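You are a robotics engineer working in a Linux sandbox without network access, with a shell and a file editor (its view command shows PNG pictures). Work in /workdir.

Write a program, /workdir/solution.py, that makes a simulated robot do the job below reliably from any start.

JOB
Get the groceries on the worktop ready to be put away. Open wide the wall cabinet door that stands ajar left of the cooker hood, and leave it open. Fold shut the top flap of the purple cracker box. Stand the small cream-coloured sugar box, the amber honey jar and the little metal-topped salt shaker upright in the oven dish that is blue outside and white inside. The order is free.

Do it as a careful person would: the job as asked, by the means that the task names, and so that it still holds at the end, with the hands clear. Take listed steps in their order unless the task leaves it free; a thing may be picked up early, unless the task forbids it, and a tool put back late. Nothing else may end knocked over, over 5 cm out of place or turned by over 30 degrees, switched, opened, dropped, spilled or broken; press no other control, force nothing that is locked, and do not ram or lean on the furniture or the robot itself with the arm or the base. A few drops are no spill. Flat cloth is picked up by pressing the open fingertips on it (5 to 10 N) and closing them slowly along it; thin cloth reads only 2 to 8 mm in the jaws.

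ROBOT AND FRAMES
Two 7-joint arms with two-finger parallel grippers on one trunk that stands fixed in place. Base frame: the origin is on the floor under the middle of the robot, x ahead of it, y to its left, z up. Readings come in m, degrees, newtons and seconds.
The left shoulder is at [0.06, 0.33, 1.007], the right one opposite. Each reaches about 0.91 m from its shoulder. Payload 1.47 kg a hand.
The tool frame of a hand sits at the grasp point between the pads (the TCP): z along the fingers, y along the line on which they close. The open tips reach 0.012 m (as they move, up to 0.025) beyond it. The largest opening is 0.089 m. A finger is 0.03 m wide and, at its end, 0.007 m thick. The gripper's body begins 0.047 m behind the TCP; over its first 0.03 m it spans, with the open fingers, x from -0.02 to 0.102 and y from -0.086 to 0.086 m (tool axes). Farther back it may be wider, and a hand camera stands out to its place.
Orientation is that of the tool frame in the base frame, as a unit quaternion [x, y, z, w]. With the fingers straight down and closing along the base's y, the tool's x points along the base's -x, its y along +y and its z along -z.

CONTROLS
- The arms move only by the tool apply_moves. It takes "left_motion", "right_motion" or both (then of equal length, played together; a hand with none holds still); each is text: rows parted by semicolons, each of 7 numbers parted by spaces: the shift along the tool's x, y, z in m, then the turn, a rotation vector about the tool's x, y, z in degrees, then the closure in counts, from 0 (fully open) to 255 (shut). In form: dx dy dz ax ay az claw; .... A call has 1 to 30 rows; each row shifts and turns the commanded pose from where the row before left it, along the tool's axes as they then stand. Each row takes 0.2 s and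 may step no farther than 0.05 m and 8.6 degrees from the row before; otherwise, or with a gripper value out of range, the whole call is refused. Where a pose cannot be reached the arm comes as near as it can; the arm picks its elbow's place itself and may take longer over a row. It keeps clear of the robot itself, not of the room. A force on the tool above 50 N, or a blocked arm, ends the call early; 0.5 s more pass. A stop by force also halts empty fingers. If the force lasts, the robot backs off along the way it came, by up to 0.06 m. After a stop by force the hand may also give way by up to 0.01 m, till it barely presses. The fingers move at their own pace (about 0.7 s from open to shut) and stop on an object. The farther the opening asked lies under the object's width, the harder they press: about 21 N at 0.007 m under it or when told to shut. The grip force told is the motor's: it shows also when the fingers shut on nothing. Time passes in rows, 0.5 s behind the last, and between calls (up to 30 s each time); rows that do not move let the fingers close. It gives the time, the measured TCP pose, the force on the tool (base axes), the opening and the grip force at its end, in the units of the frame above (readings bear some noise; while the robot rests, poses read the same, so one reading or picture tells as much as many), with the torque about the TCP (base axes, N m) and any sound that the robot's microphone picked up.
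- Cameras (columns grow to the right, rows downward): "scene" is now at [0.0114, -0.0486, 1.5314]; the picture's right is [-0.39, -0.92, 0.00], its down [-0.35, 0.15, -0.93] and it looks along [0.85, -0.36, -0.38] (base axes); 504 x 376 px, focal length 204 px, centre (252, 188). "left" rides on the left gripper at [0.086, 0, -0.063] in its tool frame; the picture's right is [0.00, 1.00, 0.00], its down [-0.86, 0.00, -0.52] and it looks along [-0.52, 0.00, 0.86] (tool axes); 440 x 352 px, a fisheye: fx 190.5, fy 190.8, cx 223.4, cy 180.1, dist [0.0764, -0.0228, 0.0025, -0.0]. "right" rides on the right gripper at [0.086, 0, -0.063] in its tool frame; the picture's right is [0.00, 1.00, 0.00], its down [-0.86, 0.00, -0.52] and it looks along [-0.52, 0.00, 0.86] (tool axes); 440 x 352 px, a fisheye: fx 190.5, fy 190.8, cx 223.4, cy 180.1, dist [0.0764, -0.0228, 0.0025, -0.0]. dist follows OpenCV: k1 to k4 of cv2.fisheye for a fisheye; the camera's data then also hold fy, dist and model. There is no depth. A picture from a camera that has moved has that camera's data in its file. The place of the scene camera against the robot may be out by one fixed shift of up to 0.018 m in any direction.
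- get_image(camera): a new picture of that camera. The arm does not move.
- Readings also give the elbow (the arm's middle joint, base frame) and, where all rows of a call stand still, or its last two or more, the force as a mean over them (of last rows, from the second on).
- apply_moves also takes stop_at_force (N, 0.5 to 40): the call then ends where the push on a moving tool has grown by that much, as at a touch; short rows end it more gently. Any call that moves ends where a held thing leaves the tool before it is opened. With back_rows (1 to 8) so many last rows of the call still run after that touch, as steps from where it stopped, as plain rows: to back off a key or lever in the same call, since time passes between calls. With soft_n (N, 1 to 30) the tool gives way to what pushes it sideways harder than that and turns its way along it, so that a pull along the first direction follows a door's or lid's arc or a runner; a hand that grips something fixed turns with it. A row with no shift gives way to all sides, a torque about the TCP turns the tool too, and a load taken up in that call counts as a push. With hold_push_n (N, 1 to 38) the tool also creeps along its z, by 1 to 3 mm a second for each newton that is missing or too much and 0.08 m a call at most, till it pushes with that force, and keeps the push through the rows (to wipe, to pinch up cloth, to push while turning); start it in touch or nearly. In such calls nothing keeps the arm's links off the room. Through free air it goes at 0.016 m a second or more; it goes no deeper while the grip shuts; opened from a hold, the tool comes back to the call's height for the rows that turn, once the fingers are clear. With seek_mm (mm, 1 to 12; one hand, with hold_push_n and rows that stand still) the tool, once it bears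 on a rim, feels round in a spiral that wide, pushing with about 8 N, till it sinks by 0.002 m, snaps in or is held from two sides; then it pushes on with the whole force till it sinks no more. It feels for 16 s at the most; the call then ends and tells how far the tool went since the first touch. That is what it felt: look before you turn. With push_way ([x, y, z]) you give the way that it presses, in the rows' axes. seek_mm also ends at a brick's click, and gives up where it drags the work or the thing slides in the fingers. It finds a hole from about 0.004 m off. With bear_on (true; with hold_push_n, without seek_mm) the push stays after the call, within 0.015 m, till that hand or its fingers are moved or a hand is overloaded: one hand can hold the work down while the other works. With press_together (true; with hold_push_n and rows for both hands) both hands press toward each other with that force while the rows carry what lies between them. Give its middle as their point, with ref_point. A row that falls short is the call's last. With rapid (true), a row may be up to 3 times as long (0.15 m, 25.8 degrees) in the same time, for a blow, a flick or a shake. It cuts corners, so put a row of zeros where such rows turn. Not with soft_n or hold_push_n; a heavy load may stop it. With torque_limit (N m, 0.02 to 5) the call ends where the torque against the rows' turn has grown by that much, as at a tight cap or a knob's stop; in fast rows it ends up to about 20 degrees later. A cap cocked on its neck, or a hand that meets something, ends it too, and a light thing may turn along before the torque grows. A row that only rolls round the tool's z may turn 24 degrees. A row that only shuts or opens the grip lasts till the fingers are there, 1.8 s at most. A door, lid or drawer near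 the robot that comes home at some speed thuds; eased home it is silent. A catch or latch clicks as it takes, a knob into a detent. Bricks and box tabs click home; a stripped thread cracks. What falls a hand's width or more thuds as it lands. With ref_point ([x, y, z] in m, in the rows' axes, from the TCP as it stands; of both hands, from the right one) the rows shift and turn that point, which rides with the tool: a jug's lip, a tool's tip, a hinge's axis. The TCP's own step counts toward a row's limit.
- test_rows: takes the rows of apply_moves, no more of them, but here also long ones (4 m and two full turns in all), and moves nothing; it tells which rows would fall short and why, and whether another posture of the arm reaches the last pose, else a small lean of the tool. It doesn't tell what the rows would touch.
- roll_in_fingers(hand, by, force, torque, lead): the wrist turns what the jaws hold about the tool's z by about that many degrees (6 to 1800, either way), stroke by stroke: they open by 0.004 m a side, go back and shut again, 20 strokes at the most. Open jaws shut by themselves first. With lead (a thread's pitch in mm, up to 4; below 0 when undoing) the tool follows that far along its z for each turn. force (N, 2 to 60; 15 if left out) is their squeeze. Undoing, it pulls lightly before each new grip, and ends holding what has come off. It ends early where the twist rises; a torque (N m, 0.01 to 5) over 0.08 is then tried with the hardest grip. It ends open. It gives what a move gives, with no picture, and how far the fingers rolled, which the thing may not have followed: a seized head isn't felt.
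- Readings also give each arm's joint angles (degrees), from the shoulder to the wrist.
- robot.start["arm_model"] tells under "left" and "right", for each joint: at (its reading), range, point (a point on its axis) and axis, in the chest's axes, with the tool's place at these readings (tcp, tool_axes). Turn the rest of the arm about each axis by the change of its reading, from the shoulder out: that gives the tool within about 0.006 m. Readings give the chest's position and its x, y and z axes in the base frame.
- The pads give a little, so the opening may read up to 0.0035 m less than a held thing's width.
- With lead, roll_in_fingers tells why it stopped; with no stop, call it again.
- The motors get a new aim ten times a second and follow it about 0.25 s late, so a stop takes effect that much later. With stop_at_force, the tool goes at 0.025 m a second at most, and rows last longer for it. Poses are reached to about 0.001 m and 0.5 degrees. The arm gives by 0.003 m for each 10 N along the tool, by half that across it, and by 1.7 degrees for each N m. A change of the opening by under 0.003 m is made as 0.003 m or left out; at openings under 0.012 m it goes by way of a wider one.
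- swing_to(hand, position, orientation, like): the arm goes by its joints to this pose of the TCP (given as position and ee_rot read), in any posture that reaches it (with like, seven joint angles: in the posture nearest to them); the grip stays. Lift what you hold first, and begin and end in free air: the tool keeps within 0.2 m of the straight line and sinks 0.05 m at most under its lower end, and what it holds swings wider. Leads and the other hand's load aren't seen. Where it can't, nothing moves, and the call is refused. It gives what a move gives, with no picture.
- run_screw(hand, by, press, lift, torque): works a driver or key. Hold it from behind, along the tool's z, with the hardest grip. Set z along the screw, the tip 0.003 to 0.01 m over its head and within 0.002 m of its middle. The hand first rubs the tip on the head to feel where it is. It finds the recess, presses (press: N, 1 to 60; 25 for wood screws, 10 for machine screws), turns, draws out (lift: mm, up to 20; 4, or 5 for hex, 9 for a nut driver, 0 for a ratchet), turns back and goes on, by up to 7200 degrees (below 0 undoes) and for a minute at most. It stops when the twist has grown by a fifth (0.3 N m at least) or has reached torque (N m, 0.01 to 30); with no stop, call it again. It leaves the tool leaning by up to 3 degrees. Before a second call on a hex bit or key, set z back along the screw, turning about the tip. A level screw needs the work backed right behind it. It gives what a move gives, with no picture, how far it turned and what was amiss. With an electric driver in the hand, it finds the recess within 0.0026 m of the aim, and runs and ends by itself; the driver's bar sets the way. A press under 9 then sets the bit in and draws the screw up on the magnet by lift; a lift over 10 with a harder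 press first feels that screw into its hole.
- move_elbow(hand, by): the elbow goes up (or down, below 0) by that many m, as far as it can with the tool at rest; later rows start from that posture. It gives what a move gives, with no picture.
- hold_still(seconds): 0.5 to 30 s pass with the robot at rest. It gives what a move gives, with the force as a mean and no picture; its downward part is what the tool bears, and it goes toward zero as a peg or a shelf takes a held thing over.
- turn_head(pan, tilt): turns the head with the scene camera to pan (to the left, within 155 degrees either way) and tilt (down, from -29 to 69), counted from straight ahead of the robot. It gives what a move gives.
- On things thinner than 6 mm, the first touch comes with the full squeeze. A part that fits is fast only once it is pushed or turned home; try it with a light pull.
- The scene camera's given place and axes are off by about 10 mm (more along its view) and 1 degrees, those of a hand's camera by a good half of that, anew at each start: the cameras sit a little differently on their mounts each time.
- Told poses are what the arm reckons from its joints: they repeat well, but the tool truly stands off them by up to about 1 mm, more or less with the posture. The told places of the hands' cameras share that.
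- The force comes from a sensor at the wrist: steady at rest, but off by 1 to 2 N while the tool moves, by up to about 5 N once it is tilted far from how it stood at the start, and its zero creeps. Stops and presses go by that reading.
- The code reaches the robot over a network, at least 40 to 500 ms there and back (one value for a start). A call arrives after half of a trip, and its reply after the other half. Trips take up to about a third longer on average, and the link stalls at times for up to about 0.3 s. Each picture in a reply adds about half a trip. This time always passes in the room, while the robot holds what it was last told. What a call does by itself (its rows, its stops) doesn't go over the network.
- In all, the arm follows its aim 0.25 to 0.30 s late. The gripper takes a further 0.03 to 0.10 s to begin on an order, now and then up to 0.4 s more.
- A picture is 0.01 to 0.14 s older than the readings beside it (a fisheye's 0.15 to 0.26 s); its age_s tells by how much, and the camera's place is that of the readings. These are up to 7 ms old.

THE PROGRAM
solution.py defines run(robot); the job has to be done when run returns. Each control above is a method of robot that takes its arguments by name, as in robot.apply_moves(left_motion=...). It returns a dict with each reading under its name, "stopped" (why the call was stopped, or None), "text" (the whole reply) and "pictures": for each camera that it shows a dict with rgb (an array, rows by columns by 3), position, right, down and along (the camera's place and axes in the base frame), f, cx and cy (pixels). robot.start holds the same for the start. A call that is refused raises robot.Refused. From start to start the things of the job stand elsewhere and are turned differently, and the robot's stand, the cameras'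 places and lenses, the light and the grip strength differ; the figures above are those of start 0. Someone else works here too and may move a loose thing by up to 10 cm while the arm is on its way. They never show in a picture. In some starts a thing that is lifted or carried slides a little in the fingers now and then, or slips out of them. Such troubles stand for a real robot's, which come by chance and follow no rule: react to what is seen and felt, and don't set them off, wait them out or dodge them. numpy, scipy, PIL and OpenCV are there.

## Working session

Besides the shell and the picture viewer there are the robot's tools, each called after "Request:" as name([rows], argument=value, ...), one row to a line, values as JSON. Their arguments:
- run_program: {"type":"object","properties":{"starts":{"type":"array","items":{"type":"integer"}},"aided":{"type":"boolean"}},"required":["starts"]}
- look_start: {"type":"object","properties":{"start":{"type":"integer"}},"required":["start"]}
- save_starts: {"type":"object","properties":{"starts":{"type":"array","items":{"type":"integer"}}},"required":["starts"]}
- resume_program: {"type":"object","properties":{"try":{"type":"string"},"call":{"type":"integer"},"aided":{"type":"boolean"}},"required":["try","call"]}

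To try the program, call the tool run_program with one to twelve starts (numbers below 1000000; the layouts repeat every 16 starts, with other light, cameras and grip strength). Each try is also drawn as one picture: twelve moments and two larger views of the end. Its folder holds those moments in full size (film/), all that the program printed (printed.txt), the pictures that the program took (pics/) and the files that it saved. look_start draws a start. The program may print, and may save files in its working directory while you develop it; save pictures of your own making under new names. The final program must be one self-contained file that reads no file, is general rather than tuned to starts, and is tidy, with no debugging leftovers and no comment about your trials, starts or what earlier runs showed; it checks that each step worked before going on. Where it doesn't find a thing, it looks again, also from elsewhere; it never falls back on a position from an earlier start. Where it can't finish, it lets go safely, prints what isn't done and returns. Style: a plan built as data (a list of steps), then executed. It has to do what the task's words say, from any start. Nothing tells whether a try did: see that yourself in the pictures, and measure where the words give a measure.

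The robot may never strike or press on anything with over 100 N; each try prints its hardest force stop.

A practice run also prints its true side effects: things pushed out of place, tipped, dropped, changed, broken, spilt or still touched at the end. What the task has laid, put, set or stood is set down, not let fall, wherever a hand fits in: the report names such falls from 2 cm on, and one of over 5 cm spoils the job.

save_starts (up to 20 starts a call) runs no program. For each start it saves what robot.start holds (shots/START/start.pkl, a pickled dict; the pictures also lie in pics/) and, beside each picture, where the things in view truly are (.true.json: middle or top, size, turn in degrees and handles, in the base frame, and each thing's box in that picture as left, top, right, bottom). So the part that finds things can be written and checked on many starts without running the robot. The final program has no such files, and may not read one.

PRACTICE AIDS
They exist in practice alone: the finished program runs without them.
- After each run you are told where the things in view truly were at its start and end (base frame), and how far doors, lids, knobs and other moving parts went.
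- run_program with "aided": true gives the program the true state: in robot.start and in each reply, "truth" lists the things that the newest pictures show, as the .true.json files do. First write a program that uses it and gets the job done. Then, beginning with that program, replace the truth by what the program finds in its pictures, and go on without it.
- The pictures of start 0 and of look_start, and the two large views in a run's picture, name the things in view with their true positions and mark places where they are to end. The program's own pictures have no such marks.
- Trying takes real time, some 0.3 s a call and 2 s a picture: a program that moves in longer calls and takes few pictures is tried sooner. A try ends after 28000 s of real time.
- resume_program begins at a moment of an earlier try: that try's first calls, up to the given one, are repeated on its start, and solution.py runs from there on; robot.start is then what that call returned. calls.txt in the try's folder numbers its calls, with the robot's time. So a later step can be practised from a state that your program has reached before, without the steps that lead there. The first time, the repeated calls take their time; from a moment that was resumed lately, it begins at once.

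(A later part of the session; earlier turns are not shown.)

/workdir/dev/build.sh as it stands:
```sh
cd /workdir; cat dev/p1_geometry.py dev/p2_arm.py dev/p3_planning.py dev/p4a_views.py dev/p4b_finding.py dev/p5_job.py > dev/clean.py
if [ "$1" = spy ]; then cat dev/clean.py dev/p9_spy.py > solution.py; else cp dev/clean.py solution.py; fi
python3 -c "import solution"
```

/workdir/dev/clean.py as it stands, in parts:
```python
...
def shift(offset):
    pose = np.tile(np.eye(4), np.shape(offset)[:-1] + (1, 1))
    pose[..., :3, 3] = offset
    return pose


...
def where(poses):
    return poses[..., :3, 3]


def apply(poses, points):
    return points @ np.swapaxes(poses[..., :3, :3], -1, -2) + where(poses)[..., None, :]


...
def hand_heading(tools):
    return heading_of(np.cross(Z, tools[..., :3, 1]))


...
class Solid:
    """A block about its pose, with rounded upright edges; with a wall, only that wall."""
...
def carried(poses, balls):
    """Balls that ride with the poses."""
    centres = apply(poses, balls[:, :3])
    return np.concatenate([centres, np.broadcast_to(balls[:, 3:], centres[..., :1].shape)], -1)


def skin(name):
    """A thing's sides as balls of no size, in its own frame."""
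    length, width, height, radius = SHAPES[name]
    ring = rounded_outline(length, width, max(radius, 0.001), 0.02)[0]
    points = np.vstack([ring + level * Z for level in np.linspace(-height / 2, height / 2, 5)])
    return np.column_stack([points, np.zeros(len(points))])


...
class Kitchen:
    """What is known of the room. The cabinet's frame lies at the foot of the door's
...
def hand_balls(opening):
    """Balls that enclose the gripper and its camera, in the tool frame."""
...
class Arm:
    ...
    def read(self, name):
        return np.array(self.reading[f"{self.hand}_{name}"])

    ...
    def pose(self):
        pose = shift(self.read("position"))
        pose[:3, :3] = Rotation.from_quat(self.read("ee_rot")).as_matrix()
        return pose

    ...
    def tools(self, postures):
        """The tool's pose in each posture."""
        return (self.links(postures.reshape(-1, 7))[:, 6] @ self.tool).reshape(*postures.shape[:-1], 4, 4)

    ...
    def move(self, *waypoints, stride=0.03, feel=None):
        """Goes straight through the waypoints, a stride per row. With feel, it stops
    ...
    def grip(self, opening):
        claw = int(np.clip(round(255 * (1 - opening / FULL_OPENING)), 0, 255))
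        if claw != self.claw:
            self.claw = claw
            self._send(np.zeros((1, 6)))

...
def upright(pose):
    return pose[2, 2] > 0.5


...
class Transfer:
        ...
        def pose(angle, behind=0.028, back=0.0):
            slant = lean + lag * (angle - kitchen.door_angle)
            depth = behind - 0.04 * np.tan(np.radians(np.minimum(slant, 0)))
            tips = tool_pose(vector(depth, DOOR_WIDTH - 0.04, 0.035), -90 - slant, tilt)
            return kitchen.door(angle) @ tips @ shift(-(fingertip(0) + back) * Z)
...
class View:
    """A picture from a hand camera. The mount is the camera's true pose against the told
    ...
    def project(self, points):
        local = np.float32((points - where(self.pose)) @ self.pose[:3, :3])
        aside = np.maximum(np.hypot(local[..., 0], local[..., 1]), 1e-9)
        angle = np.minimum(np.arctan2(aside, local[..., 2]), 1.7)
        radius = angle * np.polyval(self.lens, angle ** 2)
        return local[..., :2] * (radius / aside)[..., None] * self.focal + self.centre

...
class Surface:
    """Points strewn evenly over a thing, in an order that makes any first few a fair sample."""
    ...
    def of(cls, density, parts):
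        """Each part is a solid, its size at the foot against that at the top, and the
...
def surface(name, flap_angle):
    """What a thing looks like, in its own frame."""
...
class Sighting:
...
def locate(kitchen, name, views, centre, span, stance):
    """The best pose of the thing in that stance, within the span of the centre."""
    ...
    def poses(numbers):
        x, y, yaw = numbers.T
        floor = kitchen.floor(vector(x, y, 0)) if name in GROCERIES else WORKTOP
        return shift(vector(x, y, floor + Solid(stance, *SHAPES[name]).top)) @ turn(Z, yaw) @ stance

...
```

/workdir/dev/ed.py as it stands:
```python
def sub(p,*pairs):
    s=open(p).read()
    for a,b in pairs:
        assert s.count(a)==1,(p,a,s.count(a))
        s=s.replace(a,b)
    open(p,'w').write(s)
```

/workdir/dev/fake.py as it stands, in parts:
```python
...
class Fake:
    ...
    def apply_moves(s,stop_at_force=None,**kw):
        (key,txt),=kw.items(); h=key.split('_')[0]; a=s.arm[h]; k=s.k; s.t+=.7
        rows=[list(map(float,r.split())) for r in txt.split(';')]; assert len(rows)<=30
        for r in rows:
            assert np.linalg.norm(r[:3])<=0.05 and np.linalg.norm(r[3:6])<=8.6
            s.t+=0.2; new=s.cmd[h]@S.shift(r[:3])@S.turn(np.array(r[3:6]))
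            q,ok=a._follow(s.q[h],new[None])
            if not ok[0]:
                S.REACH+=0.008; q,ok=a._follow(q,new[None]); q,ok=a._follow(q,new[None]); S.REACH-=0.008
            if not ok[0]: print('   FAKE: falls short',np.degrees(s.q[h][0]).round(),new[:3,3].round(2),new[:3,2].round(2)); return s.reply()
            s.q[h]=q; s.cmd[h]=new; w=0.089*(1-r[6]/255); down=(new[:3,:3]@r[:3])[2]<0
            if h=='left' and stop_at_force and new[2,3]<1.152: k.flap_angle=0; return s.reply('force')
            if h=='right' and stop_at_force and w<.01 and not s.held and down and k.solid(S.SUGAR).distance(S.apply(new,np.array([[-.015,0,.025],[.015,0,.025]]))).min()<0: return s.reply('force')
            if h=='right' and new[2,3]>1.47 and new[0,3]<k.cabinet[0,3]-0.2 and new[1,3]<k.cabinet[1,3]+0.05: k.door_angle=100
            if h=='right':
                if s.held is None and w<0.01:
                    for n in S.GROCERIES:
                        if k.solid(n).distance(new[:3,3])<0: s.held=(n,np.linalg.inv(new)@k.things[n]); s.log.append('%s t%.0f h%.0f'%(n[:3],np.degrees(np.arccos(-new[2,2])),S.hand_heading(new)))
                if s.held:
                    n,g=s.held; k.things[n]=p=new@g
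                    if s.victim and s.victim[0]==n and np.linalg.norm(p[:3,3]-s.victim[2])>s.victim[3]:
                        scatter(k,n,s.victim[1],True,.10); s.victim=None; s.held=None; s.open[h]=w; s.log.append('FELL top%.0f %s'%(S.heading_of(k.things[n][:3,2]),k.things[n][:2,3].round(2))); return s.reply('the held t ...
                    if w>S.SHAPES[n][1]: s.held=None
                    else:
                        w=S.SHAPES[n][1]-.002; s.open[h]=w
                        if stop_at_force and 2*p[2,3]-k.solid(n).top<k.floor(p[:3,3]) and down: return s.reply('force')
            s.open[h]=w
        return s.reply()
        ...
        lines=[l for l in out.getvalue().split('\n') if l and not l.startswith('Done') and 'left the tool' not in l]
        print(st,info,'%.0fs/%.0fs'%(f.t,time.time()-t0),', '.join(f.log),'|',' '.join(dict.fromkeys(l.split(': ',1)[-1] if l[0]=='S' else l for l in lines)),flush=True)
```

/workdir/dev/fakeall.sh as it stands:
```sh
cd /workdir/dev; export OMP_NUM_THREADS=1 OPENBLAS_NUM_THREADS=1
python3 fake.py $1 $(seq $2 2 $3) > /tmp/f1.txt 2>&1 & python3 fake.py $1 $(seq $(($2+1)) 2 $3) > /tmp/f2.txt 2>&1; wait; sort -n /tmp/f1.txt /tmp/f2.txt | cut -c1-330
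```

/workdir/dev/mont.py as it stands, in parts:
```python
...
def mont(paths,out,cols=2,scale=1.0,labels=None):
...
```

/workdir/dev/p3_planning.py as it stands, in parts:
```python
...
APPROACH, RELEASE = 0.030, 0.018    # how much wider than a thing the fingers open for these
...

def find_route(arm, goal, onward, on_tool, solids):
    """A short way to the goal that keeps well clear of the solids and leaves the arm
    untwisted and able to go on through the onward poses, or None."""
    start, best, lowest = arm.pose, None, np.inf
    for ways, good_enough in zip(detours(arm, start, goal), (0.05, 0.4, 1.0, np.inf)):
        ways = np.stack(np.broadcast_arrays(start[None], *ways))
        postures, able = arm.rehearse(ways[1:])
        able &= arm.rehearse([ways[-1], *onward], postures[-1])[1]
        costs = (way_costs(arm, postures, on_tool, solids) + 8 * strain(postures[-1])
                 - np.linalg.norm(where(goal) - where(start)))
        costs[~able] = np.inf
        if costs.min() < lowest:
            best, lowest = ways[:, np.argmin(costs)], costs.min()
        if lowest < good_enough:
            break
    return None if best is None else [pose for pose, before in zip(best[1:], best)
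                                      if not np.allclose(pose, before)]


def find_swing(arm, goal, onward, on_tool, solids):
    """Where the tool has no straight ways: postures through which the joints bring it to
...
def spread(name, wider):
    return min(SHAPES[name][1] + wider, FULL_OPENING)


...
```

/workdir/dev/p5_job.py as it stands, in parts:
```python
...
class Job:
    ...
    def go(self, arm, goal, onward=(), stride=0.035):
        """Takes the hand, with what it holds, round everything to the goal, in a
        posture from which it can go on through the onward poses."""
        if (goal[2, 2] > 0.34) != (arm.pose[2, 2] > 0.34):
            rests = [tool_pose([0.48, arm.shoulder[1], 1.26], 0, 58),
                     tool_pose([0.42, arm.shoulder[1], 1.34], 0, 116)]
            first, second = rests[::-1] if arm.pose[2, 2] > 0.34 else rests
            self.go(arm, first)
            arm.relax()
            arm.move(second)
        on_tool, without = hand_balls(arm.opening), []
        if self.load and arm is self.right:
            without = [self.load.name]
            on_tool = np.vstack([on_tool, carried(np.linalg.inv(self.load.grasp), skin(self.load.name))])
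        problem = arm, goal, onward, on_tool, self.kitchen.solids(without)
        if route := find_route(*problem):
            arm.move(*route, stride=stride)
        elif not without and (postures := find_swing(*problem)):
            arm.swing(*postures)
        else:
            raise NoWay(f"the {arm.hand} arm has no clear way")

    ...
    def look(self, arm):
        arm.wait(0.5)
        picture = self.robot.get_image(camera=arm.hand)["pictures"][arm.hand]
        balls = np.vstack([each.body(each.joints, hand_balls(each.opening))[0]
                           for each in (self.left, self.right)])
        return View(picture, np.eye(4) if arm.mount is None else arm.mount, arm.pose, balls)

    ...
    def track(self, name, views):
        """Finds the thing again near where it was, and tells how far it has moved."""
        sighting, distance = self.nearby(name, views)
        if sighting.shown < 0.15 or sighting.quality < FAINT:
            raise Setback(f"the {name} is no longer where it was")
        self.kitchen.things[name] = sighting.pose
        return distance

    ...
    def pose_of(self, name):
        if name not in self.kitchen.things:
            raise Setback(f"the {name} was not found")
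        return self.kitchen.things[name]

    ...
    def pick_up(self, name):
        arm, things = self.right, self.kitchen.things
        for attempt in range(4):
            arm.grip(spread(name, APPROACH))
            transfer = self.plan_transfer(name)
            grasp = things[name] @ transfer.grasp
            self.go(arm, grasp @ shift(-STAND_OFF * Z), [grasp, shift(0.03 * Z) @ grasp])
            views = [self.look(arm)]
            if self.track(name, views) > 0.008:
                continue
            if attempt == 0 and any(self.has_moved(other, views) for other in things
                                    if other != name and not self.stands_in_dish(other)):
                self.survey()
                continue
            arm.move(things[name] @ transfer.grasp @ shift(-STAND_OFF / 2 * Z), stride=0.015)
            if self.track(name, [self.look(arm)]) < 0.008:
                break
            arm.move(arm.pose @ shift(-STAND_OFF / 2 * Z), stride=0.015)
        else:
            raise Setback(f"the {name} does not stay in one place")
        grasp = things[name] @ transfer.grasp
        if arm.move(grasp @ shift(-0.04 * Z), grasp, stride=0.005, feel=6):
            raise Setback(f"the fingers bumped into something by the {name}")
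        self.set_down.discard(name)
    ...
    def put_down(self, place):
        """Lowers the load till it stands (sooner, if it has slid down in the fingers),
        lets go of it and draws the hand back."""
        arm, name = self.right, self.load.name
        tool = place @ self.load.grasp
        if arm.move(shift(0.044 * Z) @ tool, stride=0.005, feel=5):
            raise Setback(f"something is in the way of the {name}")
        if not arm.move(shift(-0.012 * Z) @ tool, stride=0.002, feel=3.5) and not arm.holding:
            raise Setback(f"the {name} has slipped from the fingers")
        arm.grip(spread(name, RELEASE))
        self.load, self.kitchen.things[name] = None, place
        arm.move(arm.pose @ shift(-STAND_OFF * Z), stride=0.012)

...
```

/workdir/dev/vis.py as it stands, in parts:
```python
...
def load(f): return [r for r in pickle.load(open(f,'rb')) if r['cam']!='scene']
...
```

Request:
resume_program(try="014_start101", call=146, aided=true)

```text
start 101: the program ran to its end; ended at 631 s after 181 calls; force stops 0; side effects: none; picture: runs/017_start101/film.png
truly, at the start (base frame, m): middle wall cabinet right door middle [0.528, -0.639, 1.846], turned to 29.0 degrees (shut 0.0, open 100.0); cracker box flap middle [0.512, 0.14, 1.158], turned to 59.9 degrees (shut 0.0, open 190.0); sugar box middle [0.373, -0.508, 1.0], turned -97.0 degrees; oven dish middle [0.56, -0.1, 0.945], turned 0.0 degrees; honey jar middle [0.503, -0.305, 0.963], turned 80.0 degrees; salt shaker middle [0.726, -0.34, 0.959], turned 114.0 degrees; sugar box flap middle [0.369, -0.507, 1.085], turned to -0.0 degrees (shut 0.0, open 190.0); lid middle [0.503, -0.305, 1.007], turned 80.0 degrees; cracker sleeve middle [0.5, 0.174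, 1.019], turned -90.0 degrees; cracker box middle [0.5, 0.14, 1.02], turned -90.0 degrees; cracker sleeve middle [0.5, 0.106, 1.019], turned -70.0 degrees
truly, at the end (base frame, m): middle wall cabinet right door middle [0.428, -0.832, 1.846], turned to 100.0 degrees (shut 0.0, open 100.0); cracker box flap middle [0.495, 0.14, 1.125], turned to -0.0 degrees (shut 0.0, open 190.0); sugar box middle [0.605, -0.145, 1.006], turned 3.0 degrees; oven dish middle [0.56, -0.1, 0.945], turned 0.0 degrees; honey jar middle [0.499, -0.1, 0.969], turned 77.0 degrees; salt shaker middle [0.59, -0.071, 0.965], turned 127.0 degrees; lid middle [0.499, -0.1, 1.013], turned 77.0 degrees; sugar box flap middle [0.605, -0.149, 1.091], turned to -0.0 degrees (shut 0.0, open 190.0); cracker box middle [0.5, 0.14, 1.02], turned -90.0 degrees
truly, parts that move: middle wall cabinet right door turns from 0 (shut) to 100 (open) degrees: 29 at the start, 29 to 100 on the way, 100 at the end; cracker box flap turns from 0 (shut) to 190 (open) degrees: 59.9 at the start, -0 to 59.9 on the way, -0 at the end; sugar box flap turns from 0 (shut) to 190 (open) degrees: -0 at the start, -0 to 3.9 on the way, -0 at the end; front left burner knob turns from 0 (shut) to 160 (open) degrees: 0 at the start, 0 to 0 on the way, 0 at the end; back left burner knob turns from 0 (shut) to 160 (open) degrees: 0 at the start, 0 to 0 on the way, 0 at the end; toaster browning dial turns from 0 (shut) to 250 (open) degrees: 100 at the start, 100 to 100 on the way, 100 at the end; toaster lever slides from 0 (shut) to 76 (open) mm: -0 at the start, -0 to -0 on the way, -0 at the end; wide top drawer slides from 0 (shut) to 480 (open) mm: 0 at the start, 0 to 0 on the way, 0 at the end
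```

```bash
cd /workdir; cut -c1-190 runs/017_start101/log.txt | grep -v "assess" | head -60
```

```text
SWING [array([ -6.,  32., -37.,  77., -25., 116., -35.]), array([-54., -23.,  20., 148., -33., 133., -70.]), array([  0., -60.,   0., 129.,   0.,  68.,   0.])]
  mount [3.715 0.083 2.405] [ 0.077 -0.062  0.801]
  cabinet (array([ 0.609, -0.808,  1.467]), np.float64(-0.4)) [0.613, -0.806, 1.467]
  mount [ 1.493 -4.799 -5.518] [0.199 0.64  0.641]
  search[6] oven dish   [ 0.56  -0.101] q0.94 s4.0 x4.711 err [ 0 -1  0] 0°
  search[6] cracker box [0.5   0.142] q0.64 s2.7 x1.949 err [0 2 0] 0°
  flap 0 true -0.0
  search[6] sugar box   [ 0.372 -0.51 ] q0.94 s2.5 x1.147 err [-1 -2  0] -0°
  search[6] sugar box   [ 0.374 -0.539] LYING q0.85 s2.4 x0.835 err [  1 -31 -40] 5° WRONG STANCE
  search[6] sugar box   [ 0.358 -0.55 ] LYING q0.74 s1.7 x0.856 err [-15 -42 -65] -82° WRONG STANCE
  search[6] honey jar   [ 0.502 -0.306] q0.79 s3.8 x1.798 err [-1 -1  2]
  search[6] honey jar   [ 0.484 -0.307] LYING q0.29 s3.6 x0.702 err [-19  -2 -13] WRONG STANCE
  search[6] salt shaker [ 0.592 -0.583] q0.38 s4.0 x0.524 err [-12 -13  25] WRONG STANCE
  search[6] salt shaker [ 0.599 -0.576] LYING q0.78 s4.0 x1.419 err [-5 -6  2]
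  door[8] 29.5 0.51 true 29.0
PLAN 374s salt shaker cost 0.15 tilt 55 heading 64 -> 26
  locate[9] salt shaker [ 0.595 -0.59 ] LYING q0.87 s1.0 x1.674 err [ -9 -20   2]
PLAN 382s salt shaker cost 0.50 tilt 65 heading 64 -> 43
  locate[10] salt shaker [ 0.599 -0.582] LYING q0.82 s1.0 x2.406 err [ -5 -12   2]
PLAN 387s salt shaker cost 0.15 tilt 55 heading 64 -> 26
  locate[11] salt shaker [ 0.596 -0.587] LYING q0.85 s1.0 x1.831 err [ -8 -17   2]
  locate[12] salt shaker [ 0.595 -0.591] LYING q0.86 s1.0 x2.519 err [ -9 -21   2]
    grip 0.0000 -> 0.0413 28 N
    grip 0.0333 -> 0.0413 27 N
      truth salt shaker [0.605, -0.57, 0.933] -> [0.603, -0.569, 0.954] tilt 93
      truth salt shaker [0.603, -0.569, 0.954] -> [0.613, -0.284, 1.087] tilt 47
      truth salt shaker [0.613, -0.284, 1.087] -> [0.594, -0.071, 1.061] tilt 4
  locate[13] oven dish   [ 0.559 -0.103] q0.83 s0.4 x2.493 err [-1 -3  0] 0°
      truth salt shaker [0.594, -0.072, 1.061] -> [0.593, -0.071, 1.031] tilt 4
      truth salt shaker [0.593, -0.071, 1.031] -> [0.594, -0.071, 0.977] tilt 4
      truth salt shaker [0.594, -0.071, 0.977] -> [0.59, -0.071, 0.965] tilt 0
PLAN 434s honey jar cost 0.02 tilt 35 heading 15 -> 13
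  locate[16] honey jar   [ 0.502 -0.308] q0.76 s1.0 x2.422 err [-1 -3  2]
  locate[16] oven dish   [ 0.559 -0.103] q0.92 s0.9 x2.746 err [-1 -3  0] 0°
  locate[17] honey jar   [ 0.502 -0.308] q0.70 s1.0 x4.074 err [-1 -3  2]
    grip 0.0000 -> 0.0697 28 N
    grip 0.0617 -> 0.0697 28 N
      truth honey jar [0.504, -0.307, 0.963] -> [0.504, -0.308, 0.983] tilt 0
      truth honey jar [0.504, -0.308, 0.983] -> [0.497, -0.1, 1.045] tilt 0
  locate[18] oven dish   [ 0.562 -0.102] q0.95 s0.6 x4.191 err [ 2 -2  0] -1°
      truth honey jar [0.497, -0.1, 1.045] -> [0.498, -0.1, 1.013] tilt 0
      truth honey jar [0.498, -0.1, 1.013] -> [0.499, -0.1, 0.969] tilt 0
    464s apply_moves stopped in row 26 (right hand): the force on the tool changed by as much as was asked; the []
PLAN 476s sugar box cost 0.04 tilt 40 heading -97 -> 4
  locate[21] sugar box   [ 0.372 -0.509] q0.96 s0.9 x1.481 err [-1 -1  0] -0°
  locate[22] sugar box   [ 0.372 -0.508] q0.94 s0.9 x2.646 err [-1  0  0] -0°
    grip 0.0000 -> 0.0383 28 N
    grip 0.0303 -> 0.0383 28 N
      truth sugar box [0.371, -0.508, 1.001] -> [0.371, -0.507, 1.019] tilt 1
      truth sugar box [0.371, -0.507, 1.019] -> [0.479, -0.346, 1.141] tilt 33
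      truth sugar box [0.479, -0.346, 1.141] -> [0.627, -0.185, 1.193] tilt 55
      truth sugar box [0.627, -0.185, 1.193] -> [0.605, -0.147, 1.073] tilt 2
      truth sugar box [0.605, -0.147, 1.074] -> [0.605, -0.146, 1.045] tilt 2
      truth sugar box [0.605, -0.146, 1.045] -> [0.606, -0.146, 1.008] tilt 1
    518s apply_moves stopped in row 22 (right hand): the force on the tool changed by as much as was asked; the []
    532s apply_moves stopped in row 20 (right hand): the force on the tool changed by as much as was asked; the ['heard: thud']
  door[27] 29.5 0.51 true 29.0
    585s apply_moves stopped in row 15 (right hand): the force on the tool changed by as much as was asked; the []
  door[29] 99.5 0.35 true 100.0
  search[37] oven dish   [ 0.561 -0.101] q0.91 s2.3 x3.096 err [ 1 -1  0] 0°
```

```bash
cd /workdir/dev; cat vis.py; cat > /tmp/ly.py <<'E'
exec(open('/workdir/dev/vis.py').read())
import clean as S, cv2
ims=[];labs=[]
for run,idx in [('017_start101',(9,10,11,12)),('013_start52',(37,38,40,33)),('013_start53',(45,46,60,61))]:
    R=pickle.load(open(f'/workdir/runs/{run}/record.pkl','rb'))
    for i in idx:
        r=R[i]; v=S.View(r['pic'],r['mount'],r['tool'],r['balls']); k=S.Kitchen(**r['kitchen'])
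        known=k.things[S.SALT]; s=S.locate(k,S.SALT,[v],S.where(known),(.12,.12),S.shift(-S.where(known))@known)
        t=r['alltruth'][S.SALT]['centre']
        tp=s.pose.copy(); tp[:3,3]=t
        c=v.project(np.array([t]))[0]; im=cv2.resize(np.uint8(r['pic']['rgb']),None,fx=3,fy=3,interpolation=cv2.INTER_CUBIC)
        for p,col in((s.pose,(255,0,0)),(tp,(0,255,0))):
            h=cv2.convexHull(np.int32((v.project(S.apply(p,S.surface(S.SALT,0).points))+.5)*3)); cv2.polylines(im,[h],True,col,1)
        x,y=np.int32(c*3); im=np.pad(im,((200,200),(200,200),(0,0)))[y:y+400,x+40:x+360]
        ims.append(Image.fromarray(im)); labs.append(f'{run} {i} {((S.where(s.pose)-t)*1000).round()}')
mont(ims,'/workdir/dev/m1.png',4,1,labs)
E
python3 /tmp/ly.py
```

```text
import pickle, glob, sys, time, numpy as np
from PIL import Image
sys.path.insert(0,'/workdir/dev'); from mont import mont
DEBUG=[]
for part in ('p1_geometry','p2_arm','p3_planning','p4a_views','p4b_finding'):
    try: src=open(f'/workdir/dev/{part}.py').read()
    except FileNotFoundError: continue
    exec(compile(src,part,'exec'))
np.set_printoptions(precision=2,suppress=True,linewidth=200)
def load(f): return [r for r in pickle.load(open(f,'rb')) if r['cam']!='scene']
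def mk(r,mount=np.eye(4)): return View(r['pic'],mount,r['tool'],r['balls'] if 'balls' in r else carried(r['tool'],hand_balls(r['opening'])))
M=pickle.load(open('/workdir/dev/mounts.pkl','rb'))
def truths(R):
    T={}
    for r in R:
        for t in r['truth']: T.setdefault(t['name'],t)
    return T
def tpose(t): return standing(t['name'],*t['centre'][:2],t['yaw']+(90 if t['name']==CRACKERS else 0),t['foot_top_z'][0])
def overlay(v,k,img=None,col=(255,0,255)):
    im=np.ascontiguousarray(np.uint8(v.rgb if img is None else img))
    for n,p in k.things.items():
        m=np.uint8(v.covered(apply(p,surface(n,k.flap_angle).points),0))
        cv2.drawContours(im,cv2.findContours(m,cv2.RETR_LIST,cv2.CHAIN_APPROX_NONE)[0],-1,col,1)
    return Image.fromarray(im)
def groups(R):
    """consecutive survey records -> lists per camera"""
    out=[];cur=[]
    for r in R:
        if r['tag'].endswith('survey') and (not cur or cur[-1]['cam']==r['cam'] and r['t']-cur[-1]['t']<14): cur.append(r)
        else:
            if cur: out.append(cur)
            cur=[r] if r['tag'].endswith('survey') else []
    return out+[cur]*bool(cur)
def mounts(R): return {r['cam']:r['mount'] for r in R if r['mount'] is not None}
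def true_kitchen(r):
    T=r['alltruth']; return Kitchen({n:tpose(T[n]) for n in SHAPES if n in T},shift(T['middle wall cabinet right door']['pivot']),29,round(T['cracker box flap']['now']))
```

View /workdir/dev/m1.png

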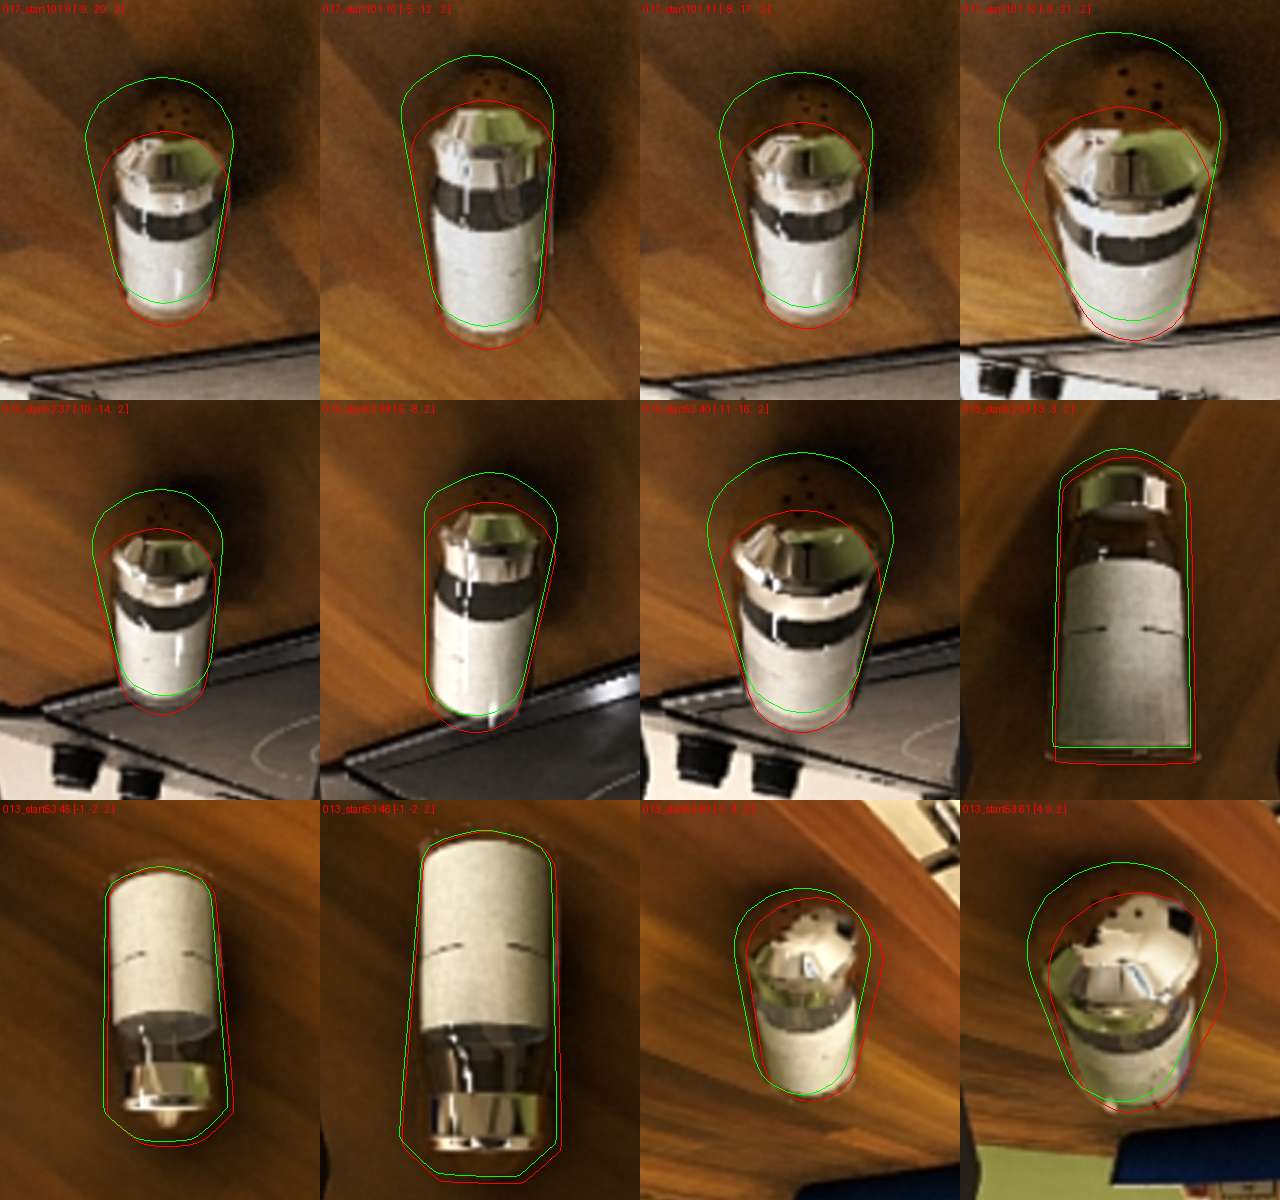

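```bash
cd /workdir/dev; cat > /tmp/b3.py <<'E'
import sys,glob,pickle,numpy as np,os
sys.path.insert(0,'/workdir/dev'); import clean as S
from dataclasses import replace
np.set_printoptions(precision=2,suppress=True,linewidth=200)
if not os.path.exists('/tmp/salt.pkl'):
    cases=[]
    for f in sorted(glob.glob('/workdir/runs/01[1237]*/record.pkl')):
        R=pickle.load(open(f,'rb'))
        for i,r in enumerate(R):
            if r['tag'].endswith('pick_up') and S.SALT in r['kitchen']['things'] and S.SALT in r['alltruth']:
                t=np.array(r['alltruth'][S.SALT]['centre'])
                if np.linalg.norm(t-S.where(r['tool']))<.14 and np.linalg.norm((np.linalg.inv(r['tool'])@[*t,1])[1])<.02: cases.append((f.split('/')[3],i,r,t))
    pickle.dump(cases,open('/tmp/salt.pkl','wb'))
cases=pickle.load(open('/tmp/salt.pkl','rb'))
views=[S.View(r['pic'],r['mount'],r['tool'],r['balls']) for _,_,r,_ in cases]
orig_surface,orig_match=S.surface,S.match
H=.088
def disc(f,t,a): return S.Solid(S.shift([0,0,(f+t-H)/2]),a,a,t-f,a/2)
def variant(salt_top,cap_foot,top):
    return S.Surface.of(4e5,[(disc(.003,salt_top,.036),1.05,'salt','salt',top,'salt'),(disc(cap_foot,.08,.038),1,'chrome','chrome',None,None),(disc(.08,H,.02),1.9,'chrome','chrome','chrome',None)])
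CH=list(S.MATERIALS).index('chrome')
for label,surf,cut in [('now',variant(.064,.064,None),-2),('cut.3',variant(.064,.064,None),.3),('cut.5',variant(.064,.064,None),.5),('cut lying only',variant(.064,.064,None),None),('neck cut.3',variant(.058,.068,None),.3),('neck lying',variant(.058,.068,None),None)]:
    S.surface=lambda n,a:surf if n==S.SALT else orig_surface(n,a)
    def match(looks,poses,*a):
        c=cut if cut is not None else (-2 if S.upright(poses[0]) else .4)
        keep=(looks.materials!=CH)|(looks.normals@poses[0,2,:3]>c)
        return orig_match(S.Surface(looks.points[keep],looks.normals[keep],looks.materials[keep]),poses,*a)
    S.match=match
    up,ly=[],[]
    for (run,i,r,t),v in zip(cases,views):
        k=S.Kitchen(**r['kitchen']); known=k.things[S.SALT]
        s=S.locate(k,S.SALT,[v],S.where(known),(.05,.05),S.shift(-S.where(known))@known)
        e=(S.where(s.pose)-t)[:2]*1000; h=np.radians(S.hand_heading(r['tool']))
        (up if S.upright(known) else ly).append([e@[np.cos(h),np.sin(h)],e@[-np.sin(h),np.cos(h)],s.quality])
    up,ly=np.array(up),np.array(ly)
    print(label,'UP n',len(up),'mean',up.mean(0),'sd',up.std(0),'max',np.abs(up).max(0),'minq',up[:,2].min().round(2)); print('   LY along',ly[:,0].round(),'lat',ly[:,1].round(),'minq',ly[:,2].min().round(2),flush=True)
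E
OMP_NUM_THREADS=1 python3 /tmp/b3.py
```

```text
now UP n 56 mean [-0.9  -0.56  0.71] sd [1.53 1.5  0.15] max [4.1  3.46 0.93] minq 0.37
   LY along [  4.   3.  -5. -15. -11. -13.  -6.  -4. -17.  -9. -16. -19.  -2.  -2.  -2. -10. -14. -17. -21. -22. -13. -19. -23.] lat [-3. -3.  1.  2.  2.  2.  0. -1.  1.  0.  0.  0. -1. -1. -4. -3.  0.  2.  2. -1. -1. -0. -1.] minq 0.47
cut.3 UP n 56 mean [-0.66 -0.57  0.72] sd [1.64 1.48 0.13] max [4.46 3.55 0.93] minq 0.41
   LY along [ -1.   4.   1. -23.   0.   2.  -6.  -4. -26.  -0. -24.   0.  -2.  -2.  15. -26.  -1.   2.   5. -29.  -1. -27.   5.] lat [-5. -3.  3.  1.  2.  3.  0. -1.  0.  2.  0.  0. -1. -1. -3. -3. -0.  4.  3. -1. -3. -1.  1.] minq 0.47
cut.5 UP n 56 mean [-0.66 -0.57  0.72] sd [1.64 1.48 0.13] max [4.46 3.55 0.93] minq 0.41
   LY along [ -1.   4.   5. -23.   2.   6.  -6.  -4. -27.   1.   6.   7.  -2.  -2.  17. -26.  -1.   5.  11. -29.  -0. -27.   9.] lat [-4. -3.  1.  1.  2.  1.  0. -1.  0.  1.  1. -3. -1. -1. -3. -3.  0.  3.  1. -1. -3. -1. -1.] minq 0.49
cut lying only UP n 56 mean [-0.9  -0.56  0.71] sd [1.53 1.5  0.15] max [4.1  3.46 0.93] minq 0.37
   LY along [ -1.   4.   3. -23.   1.   4.  -6.  -4. -25.   0. -24.   6.  -2.  -2.  17. -26.  -1.   4.   8. -29.   0. -27.   7.] lat [-4. -3.  3.  1.  2.  2.  0. -1.  1.  1. -0.  1. -1. -1. -3. -3. -0.  4.  3. -1. -3. -1.  0.] minq 0.48
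neck cut.3 UP n 56 mean [-0.72 -0.68  0.7 ] sd [2.08 1.83 0.13] max [5.1  4.4  0.93] minq 0.43
   LY along [ -2.  -1.  -1. -24.   2. -22.  -4.  -5. -28. -19. -25. -32.  -3.  -3. -22. -26.   2. -26.   5. -28. -21. -29. -38.] lat [-4. -4.  1.  1. -0.  1. -0.  1.  0.  1. -0.  1. -2. -2. -3. -3. -0.  2.  3. -1. -1.  0.  2.] minq 0.63
neck lying UP n 56 mean [-0.64 -0.73  0.69] sd [2.   1.74 0.14] max [4.82 4.4  0.93] minq 0.38
   LY along [ -2.  -2. -21. -24.   1. -22.  -4.  -5. -28. -19. -25. -32.  -3.  -3. -21. -26.   2. -26.   7. -28. -21. -29. -38.] lat [-4. -4.  2.  1.  2.  1. -0.  1.  0.  1. -0.  1. -2. -2. -3. -3.  0.  2.  0. -1. -1.  0.  2.] minq 0.63
```

```bash
cd /workdir/dev; python3 - <<'E'
from ed import sub
sub('p3_planning.py', ('''def find_route(arm, goal, onward, on_tool, solids):
    """A short way to the goal that keeps well clear of the solids and leaves the arm
    untwisted and able to go on through the onward poses, or None."""
''','''def sway(tools, goal):
    """How much farther the tool leans on each way (steps, n) than it has to, in radians."""
    leans = np.arccos(np.clip(tools[..., 2, :3] @ goal[2, :3], -1, 1))
    return leans.max(axis=0) - leans[0]


def find_route(arm, goal, onward, on_tool, solids, loaded):
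    """A short way to the goal that keeps well clear of the solids, keeps a load steady and
    leaves the arm untwisted and able to go on through the onward poses, or None."""
'''),('''                 - np.linalg.norm(where(goal) - where(start)))
''','''                 + loaded * sway(arm.tools(postures), goal) - np.linalg.norm(where(goal) - where(start)))
'''))
sub('p5_job.py', ('''        on_tool, without = hand_balls(arm.opening), []
        if self.load and arm is self.right:
            without = [self.load.name]
            on_tool = np.vstack([on_tool, carried(np.linalg.inv(self.load.grasp), skin(self.load.name))])
        problem = arm, goal, onward, on_tool, self.kitchen.solids(without)
        if route := find_route(*problem):
            arm.move(*route, stride=stride)
        elif not without and (postures := find_swing(*problem)):
''','''        on_tool, loaded = hand_balls(arm.opening), arm is self.right and self.load is not None
        if loaded:
            on_tool = np.vstack([on_tool, carried(np.linalg.inv(self.load.grasp), skin(self.load.name))])
        solids = self.kitchen.solids(without=[self.load.name] if loaded else [])
        if route := find_route(arm, goal, onward, on_tool, solids, loaded):
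            arm.move(*route, stride=stride)
        elif not loaded and (postures := find_swing(arm, goal, onward, on_tool, solids)):
'''),
('''        for attempt in range(4):
            arm.grip(spread(name, APPROACH))
''','''        tolerance = 0.008 if upright(self.pose_of(name)) else 0.016
        for attempt in range(4):
            arm.grip(spread(name, APPROACH))
'''),
("if self.track(name, views) > 0.008:","if self.track(name, views) > tolerance:"),
("if self.track(name, [self.look(arm)]) < 0.008:","if self.track(name, [self.look(arm)]) < tolerance:"),
("shift(-0.012 * Z) @ tool, stride=0.002, feel=3.5) and","shift(-0.03 * Z) @ tool, stride=0.002, feel=3.5) and"))
sub('fake.py', ("n,g=s.held; k.things[n]=p=new@g\n","n,g=s.held; k.things[n]=p=new@g\n                    if 't' not in s.__dict__.get('lean',{}): s.lean={'t':0}\n                    s.lean['t']=max(s.lean['t'],np.degrees(np.arccos(np.clip(p[2,2],-1,1))))\n"),
("', '.join(f.log),'|'","', '.join(f.log),'lean %.0f'%f.__dict__.get('lean',{'t':0})['t'],'|'"))
E
sh build.sh; sh fakeall.sh plain 0 15;  sh fakeall.sh moved 0 31
```

```text
0  254s/15s hon t35 h5, sal t35 h-32, sug t30 h44 lean 0 | 
1  250s/17s hon t35 h-9, sal t35 h-44, sug t30 h23 lean 0 | 
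2  250s/15s hon t35 h17, sal t35 h16, sug t40 h17 lean 0 | 
3  248s/15s hon t35 h1, sal t35 h-16, sug t30 h35 lean 0 | 
4  246s/16s hon t20 h-51, sal t20 h-32, sug t40 h-33 lean 0 | 
5  252s/14s sal t35 h9, hon t35 h5, sug t30 h-97 lean 0 | 
6  254s/19s sal t35 h-37, sug t30 h63, hon t35 h20 lean 4 | 
7  263s/16s sug t50 h-22, sal t45 h1, hon t35 h17 lean 0 | 
8  265s/16s hon t35 h10, sal t35 h1, sug t40 h1 lean 0 | 
9  257s/18s sal t35 h37, hon t35 h15, sug t40 h-91 lean 0 | 
10  251s/12s hon t20 h68, sal t20 h-34, sug t40 h5 lean 0 | 
11  263s/15s hon t55 h36, sal t35 h-71, sug t40 h-56 lean 0 | 
12  254s/12s hon t45 h-3, sal t35 h-9, sug t40 h-48 lean 0 | 
13  262s/13s sal t35 h12, hon t35 h59, sug t40 h13 lean 0 | 
14  256s/13s hon t35 h-27, sal t35 h-61, sug t40 h-22 lean 0 | 
15  250s/11s hon t35 h45, sal t35 h-10, sug t40 h-7 lean 0 | 
0 sugar box at [ 0.53 -0.5 ] 249s/11s hon t35 h5, sal t35 h-47, sug t30 h6 lean 0 | 
1 sugar box at [ 0.57 -0.48] 256s/12s hon t35 h-24, sal t35 h-89, sug t40 h-18 lean 0 | 
2 sugar box at [ 0.44 -0.42] 251s/12s hon t35 h32, sal t35 h16, sug t30 h33 lean 0 | 
3 sugar box at [ 0.53 -0.46] 245s/12s hon t35 h-14, sal t35 h-31, sug t30 h30 lean 0 | 
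4 sugar box at [ 0.51 -0.5 ] 254s/14s hon t35 h39, sal t20 h-17, sug t30 h63 lean 0 | 
5 sugar box at [ 0.39 -0.5 ] 249s/13s hon t35 h20, sal t20 h9, sug t40 h-96 lean 0 | 
6 sugar box at [ 0.56 -0.4 ] 246s/15s sal t35 h-22, hon t35 h20, sug t30 h-45 lean 0 | 
7 sugar box at [ 0.72 -0.45] 316s/17s sal t55 h-29, hon t35 h17 lean 0 | there is no way to bring the sugar box into the dish. NOT DONE: stand the sugar box in the oven dish
8 sugar box at [ 0.66 -0.59] 259s/14s hon t35 h10, sal t35 h1, sug t30 h-76 lean 0 | 
9 sugar box at [ 0.55 -0.7 ] 255s/13s sal t35 h37, hon t35 h15, sug t40 h-80 lean 0 | 
10 sugar box at [ 0.41 -0.35] 256s/15s hon t20 h-82, sal t20 h-34, sug t30 h-57 lean 0 | 
11 sugar box at [ 0.71 -0.41] 270s/17s sug t70 h10, sal t35 h4, hon t45 h21 lean 0 | 
12 sugar box at [ 0.69 -0.66] 313s/14s hon t35 h-3, sal t35 h-9 lean 0 | there is no way to bring the sugar box into the dish. NOT DONE: stand the sugar box in the oven dish
13 sugar box at [ 0.71 -0.19] 259s/16s sal t35 h12, hon t20 h74, sug t40 h1 lean 0 | 
14 sugar box at [ 0.42 -0.54] 262s/14s hon t35 h-12, sal t35 h-61, sug t30 h-102 lean 0 | 
15 sugar box at [ 0.74 -0.39] 253s/14s sal t45 h65, hon t35 h45, sug t40 h16 lean 0 | 
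16 honey jar at [ 0.52 -0.25] 254s/13s hon t35 h35, sal t35 h-32, sug t30 h44 lean 0 | 
17 honey jar at [ 0.59 -0.41] 256s/13s hon t35 h-77, sal t35 h-44, sug t30 h23 lean 0 | 
18 honey jar at [ 0.38 -0.17] 251s/13s hon t35 h30, sal t35 h16, sug t40 h17 lean 0 | 
19 honey jar at [ 0.5  -0.32] 245s/14s hon t35 h7, sal t35 h-16, sug t30 h35 lean 0 | 
20 honey jar at [ 0.51 -0.23] 251s/15s sal t35 h-32, hon t20 h98, sug t40 h-33 lean 0 | 
21 honey jar at [ 0.56 -0.37] 254s/13s hon t35 h-28, sal t20 h9, sug t40 h-97 lean 0 | 
22 honey jar at [ 0.44 -0.29] 250s/14s hon t45 h-5, sal t20 h-22, sug t30 h63 lean 0 | 
23 honey jar at [ 0.66 -0.22] 266s/12s sug t50 h-22, sal t45 h1, hon t35 h11 lean 0 | 
24 honey jar at [ 0.61 -0.34] 267s/17s hon t35 h2, sal t35 h1, sug t40 h1 lean 0 | 
25 honey jar at [ 0.52 -0.3 ] 257s/14s sal t35 h52, hon t35 h-3, sug t40 h-91 lean 2 | 
26 honey jar at [ 0.44 -0.21] 253s/12s hon t20 h77, sal t20 h-34, sug t40 h5 lean 0 | 
27 honey jar at [ 0.52 -0.16] 263s/15s hon t55 h26, sal t35 h-71, sug t40 h-56 lean 0 | 
28 honey jar at [ 0.59 -0.42] 257s/10s hon t45 h-3, sal t35 h-9, sug t40 h-48 lean 0 | 
29 honey jar at [ 0.58 -0.25] 255s/12s hon t35 h50, sal t35 h-3, sug t40 h13 lean 0 | 
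30 honey jar at [ 0.4  -0.41] 258s/12s hon t35 h-42, sal t35 h-61, sug t40 h-22 lean 0 | 
31 honey jar at [ 0.49 -0.29] 249s/11s hon t35 h18, sal t35 h-10, sug t40 h-7 lean 0 | 
```

```bash
cd /workdir; for s in 105 107; do echo == $s; grep -v "LYING\|grip\|s0.0\|cracker" runs/014_start$s/log.txt | cut -c1-100 | sed -n '4,200p' | paste -sd'|' | sed 's/  */ /g'; done
```

```text
== 105
 search[6] oven dish [ 0.732 -0.061] q0.92 s4.0 x3.031 | flap 60 true None| search[6] sugar box [ 0.536 -0.61 ] q0.84 s3.1 x1.731 | search[6] honey jar [ 0.517 -0.26 ] q0.64 s4.0 x1.487 | search[6] salt shaker [ 0.468 -0.348] q0.80 s3.0 x0.813 | door[8] 26.5 0.60 true None| 99s apply_moves stopped in row 11 (left hand): the force on the tool changed by as much as was a| flap 0 true None|PLAN 118s salt shaker cost 0.05 tilt 35 heading 45 -> 22| locate[14] salt shaker [ 0.467 -0.349] q0.77 s1.0 x1.023 | assess[14] oven dish q0.88 s0.1 | assess[14] sugar box q0.20 s0.3 | locate[14] sugar box [ 0.544 -0.643] q0.59 s0.2 x0.189 | search[22] oven dish [ 0.732 -0.062] q0.92 s5.0 x4.611 | flap 0 true None| search[22] sugar box [ 0.537 -0.61 ] q0.75 s3.8 x1.741 | search[22] honey jar [ 0.517 -0.259] q0.61 s4.5 x1.584 | search[22] salt shaker [ 0.468 -0.348] q0.80 s3.2 x0.857 |PLAN 176s salt shaker cost 0.05 tilt 35 heading 45 -> 22| locate[23] salt shaker [ 0.466 -0.348] q0.79 s1.0 x1.030 | locate[24] salt shaker [ 0.469 -0.35 ] q0.73 s1.0 x1.656 | assess[25] oven dish q0.93 s0.5 | locate[25] oven dish [ 0.731 -0.062] q0.94 s0.5 x3.571 | 216s apply_moves stopped in row 26 (right hand): the force on the tool changed by as much as was| assess[27] salt shaker q0.48 s2.0 |PLAN 233s honey jar cost 0.02 tilt 35 heading 15 -> -5| locate[28] honey jar [ 0.517 -0.26 ] q0.58 s1.0 x1.739 | assess[28] oven dish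 q0.92 s0.7 | locate[28] oven dish [ 0.703 -0.015] q0.92 s0.7 x1.245 | assess[28] sugar box q-0.10 s0.2 | locate[29] honey jar [ 0.514 -0.256] q0.38 s1.0 x2.048 | assess[30] oven dish q0.94 s0.5 | locate[30] oven dish [ 0.729 -0.063] q0.95 s0.5 x3.666 | 267s apply_moves stopped in row 24 (right hand): the force on the tool changed by as much as was| assess[32] honey jar q0.69 s2.0 |PLAN 281s sugar box cost 0.05 tilt 40 heading -93 -> -13| locate[33] sugar box [ 0.538 -0.609] q0.96 s1.0 x1.564 | locate[34] sugar box [ 0.538 -0.608] q0.97 s1.0 x2.817 | assess[35] oven dish q0.91 s0.1 | 322s apply_moves stopped in row 27 (right hand): the force on the tool changed by as much as was| 338s apply_moves stopped in row 22 (right hand): the force on the tool changed by as much as was| assess[37] sugar box q0.36 s1.6 | door[39] 26.5 0.61 true None| 401s apply_moves stopped in row 17 (right hand): the force on the tool changed by as much as was| door[41] 101.0 0.40 true None| search[49] oven dish [ 0.733 -0.062] q0.87 s2.3 x2.078 | flap 0 true None| assess[49] sugar box q0.66 s3.8 | assess[49] honey jar q0.55 s4.8 | assess[49] salt shaker q0.45 s2.1 |Done: stand the salt shaker in the oven dish|Done: stand the honey jar in the oven dish|Done: stand the sugar box in the oven dish|Done: open the cabinet door wide|END sim 459s cpu 57s
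== 107
 search[6] oven dish [0.811 0.065] q0.93 s3.6 x2.041 | flap 60 true None| search[6] sugar box [ 0.692 -0.442] q0.87 s3.9 x2.381 | search[6] honey jar [ 0.463 -0.224] q0.78 s4.0 x1.975 | search[6] salt shaker [ 0.763 -0.342] q0.89 s3.1 x0.961 | door[8] 29.5 0.49 true None| 99s apply_moves stopped in row 12 (left hand): the force on the tool changed by as much as was a| flap 0 true None|PLAN 116s honey jar cost 0.11 tilt 55 heading -0 -> 27| locate[14] honey jar [ 0.465 -0.228] q0.65 s1.0 x2.799 | assess[14] oven dish q0.93 s1.0 | locate[14] oven dish [0.809 0.063] q0.92 s1.0 x0.689 | assess[14] sugar box q0.78 s0.8 | locate[14] sugar box [ 0.672 -0.422] q0.72 s0.8 x0.604 | assess[14] salt shaker q0.80 s1.0 | locate[14] salt shaker [ 0.759 -0.342] q0.81 s1.0 x0.548 | locate[15] honey jar [ 0.463 -0.225] q0.75 s1.0 x5.724 | assess[16] oven dish q0.87 s0.2 | locate[16] oven dish [0.808 0.067] q0.95 s0.1 x1.239 | 152s apply_moves stopped in row 26 (right hand): the force on the tool changed by as much as was| assess[18] honey jar q0.69 s2.0 |PLAN 164s salt shaker cost 0.10 tilt 35 heading -60 -> 26| locate[19] salt shaker [ 0.761 -0.341] q0.81 s1.0 x1.428 | assess[19] sugar box q0.27 s0.7 | locate[19] sugar box [ 0.692 -0.465] q0.69 s0.6 x1.729 | search[27] oven dish [0.809 0.068] q0.92 s3.5 x2.484 | flap 0 true None| search[27] sugar box [ 0.69 -0.443] q0.88 s4.8 x2.688 | assess[27] honey jar q0.64 s4.5 | search[27] salt shaker [ 0.765 -0.341] q0.91 s4.2 x1.355 |PLAN 220s salt shaker cost 0.10 tilt 35 heading -60 -> 27| locate[28] salt shaker [ 0.762 -0.342] q0.81 s1.0 x1.476 | locate[29] salt shaker [ 0.762 -0.341] q0.68 s1.0 x2.445 | assess[30] oven dish q0.95 s0.6 | locate[30] oven dish [0.809 0.066] q0.96 s0.6 x5.466 | 254s apply_moves stopped in row 26 (right hand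): the force on the tool changed by as much as was| assess[32] salt shaker q0.24 s1.7 |PLAN 268s sugar box cost 0.15 tilt 40 heading -58 -> 31| locate[33] sugar box [ 0.685 -0.438] q0.97 s1.0 x2.162 | locate[34] sugar box [ 0.686 -0.438] q0.96 s1.0 x4.144 | assess[35] oven dish q0.95 s0.3 | locate[35] oven dish [0.81 0.066] q0.94 s0.3 x1.310 | 304s apply_moves stopped in row 26 (right hand): the force on the tool changed by as much as was| 317s apply_moves stopped in row 22 (right hand): the force on the tool changed by as much as was| assess[37] sugar box q0.30 s1.7 | door[39] 30.0 0.49 true None| 375s apply_moves stopped in row 14 (right hand): the force on the tool changed by as much as was| door[41] 99.5 0.39 true None| search[49] oven dish [0.811 0.066] q0.87 s2.0 x1.339 | flap 0 true None| assess[49] sugar box q0.53 s3.1 | assess[49] honey jar q0.62 s3.3 | assess[49] salt shaker q0.29 s2.3 |Done: stand the honey jar in the oven dish|Done: stand the salt shaker in the oven dish|Done: stand the sugar box in the oven dish|Done: open the cabinet door wide|END sim 423s cpu 61s
```

```bash
cd /workdir; for d in runs/01[124]_*; do echo -n "$(basename $d):$(grep -c ^PLAN $d/log.txt) "; done; echo; python3 - <<'E'
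import json
for t in json.load(open('/workdir/shots/0/pics/000_scene.true.json'))['things']:
    if 'sugar' in t['name'] or 'salt' in t['name']: print(t)
E
cd dev; sh build.sh spy
```

```text
011_start20:4 011_start21:3 011_start23:4 011_start27:4 011_start28:4 011_start29:9 012_start32:20 012_start33:3 012_start34:9 012_start35:18 012_start40:3 012_start41:3 012_start47:3 014_start100:3 014_start101:4 014_start102:3 014_start103:4 014_start104:3 014_start105:4 014_start106:3 014_start107:4 
{'name': 'sugar box', 'centre': [0.544, -0.578, 1.0], 'size': [0.09, 0.039, 0.171], 'yaw': 44.0, 'tilt': 0, 'foot_top_z': [0.915, 1.086], 'box': [309, 223, 337, 259]}
{'name': 'salt shaker', 'centre': [0.799, -0.45, 0.959], 'size': [0.042, 0.042, 0.088], 'yaw': 148.0, 'tilt': 0, 'foot_top_z': [0.915, 1.003], 'box': [264, 215, 272, 231]}
{'name': 'sugar box flap', 'centre': [0.547, -0.581, 1.085], 'handles': [[0.558, -0.592, 1.087]], 'moves': 'turns', 'axis': [-0.72, -0.7, 0.0], 'pivot': [0.53, -0.564, 1.087], 'now': -0.0, 'shut_open': [0.0, 190.0]}
```

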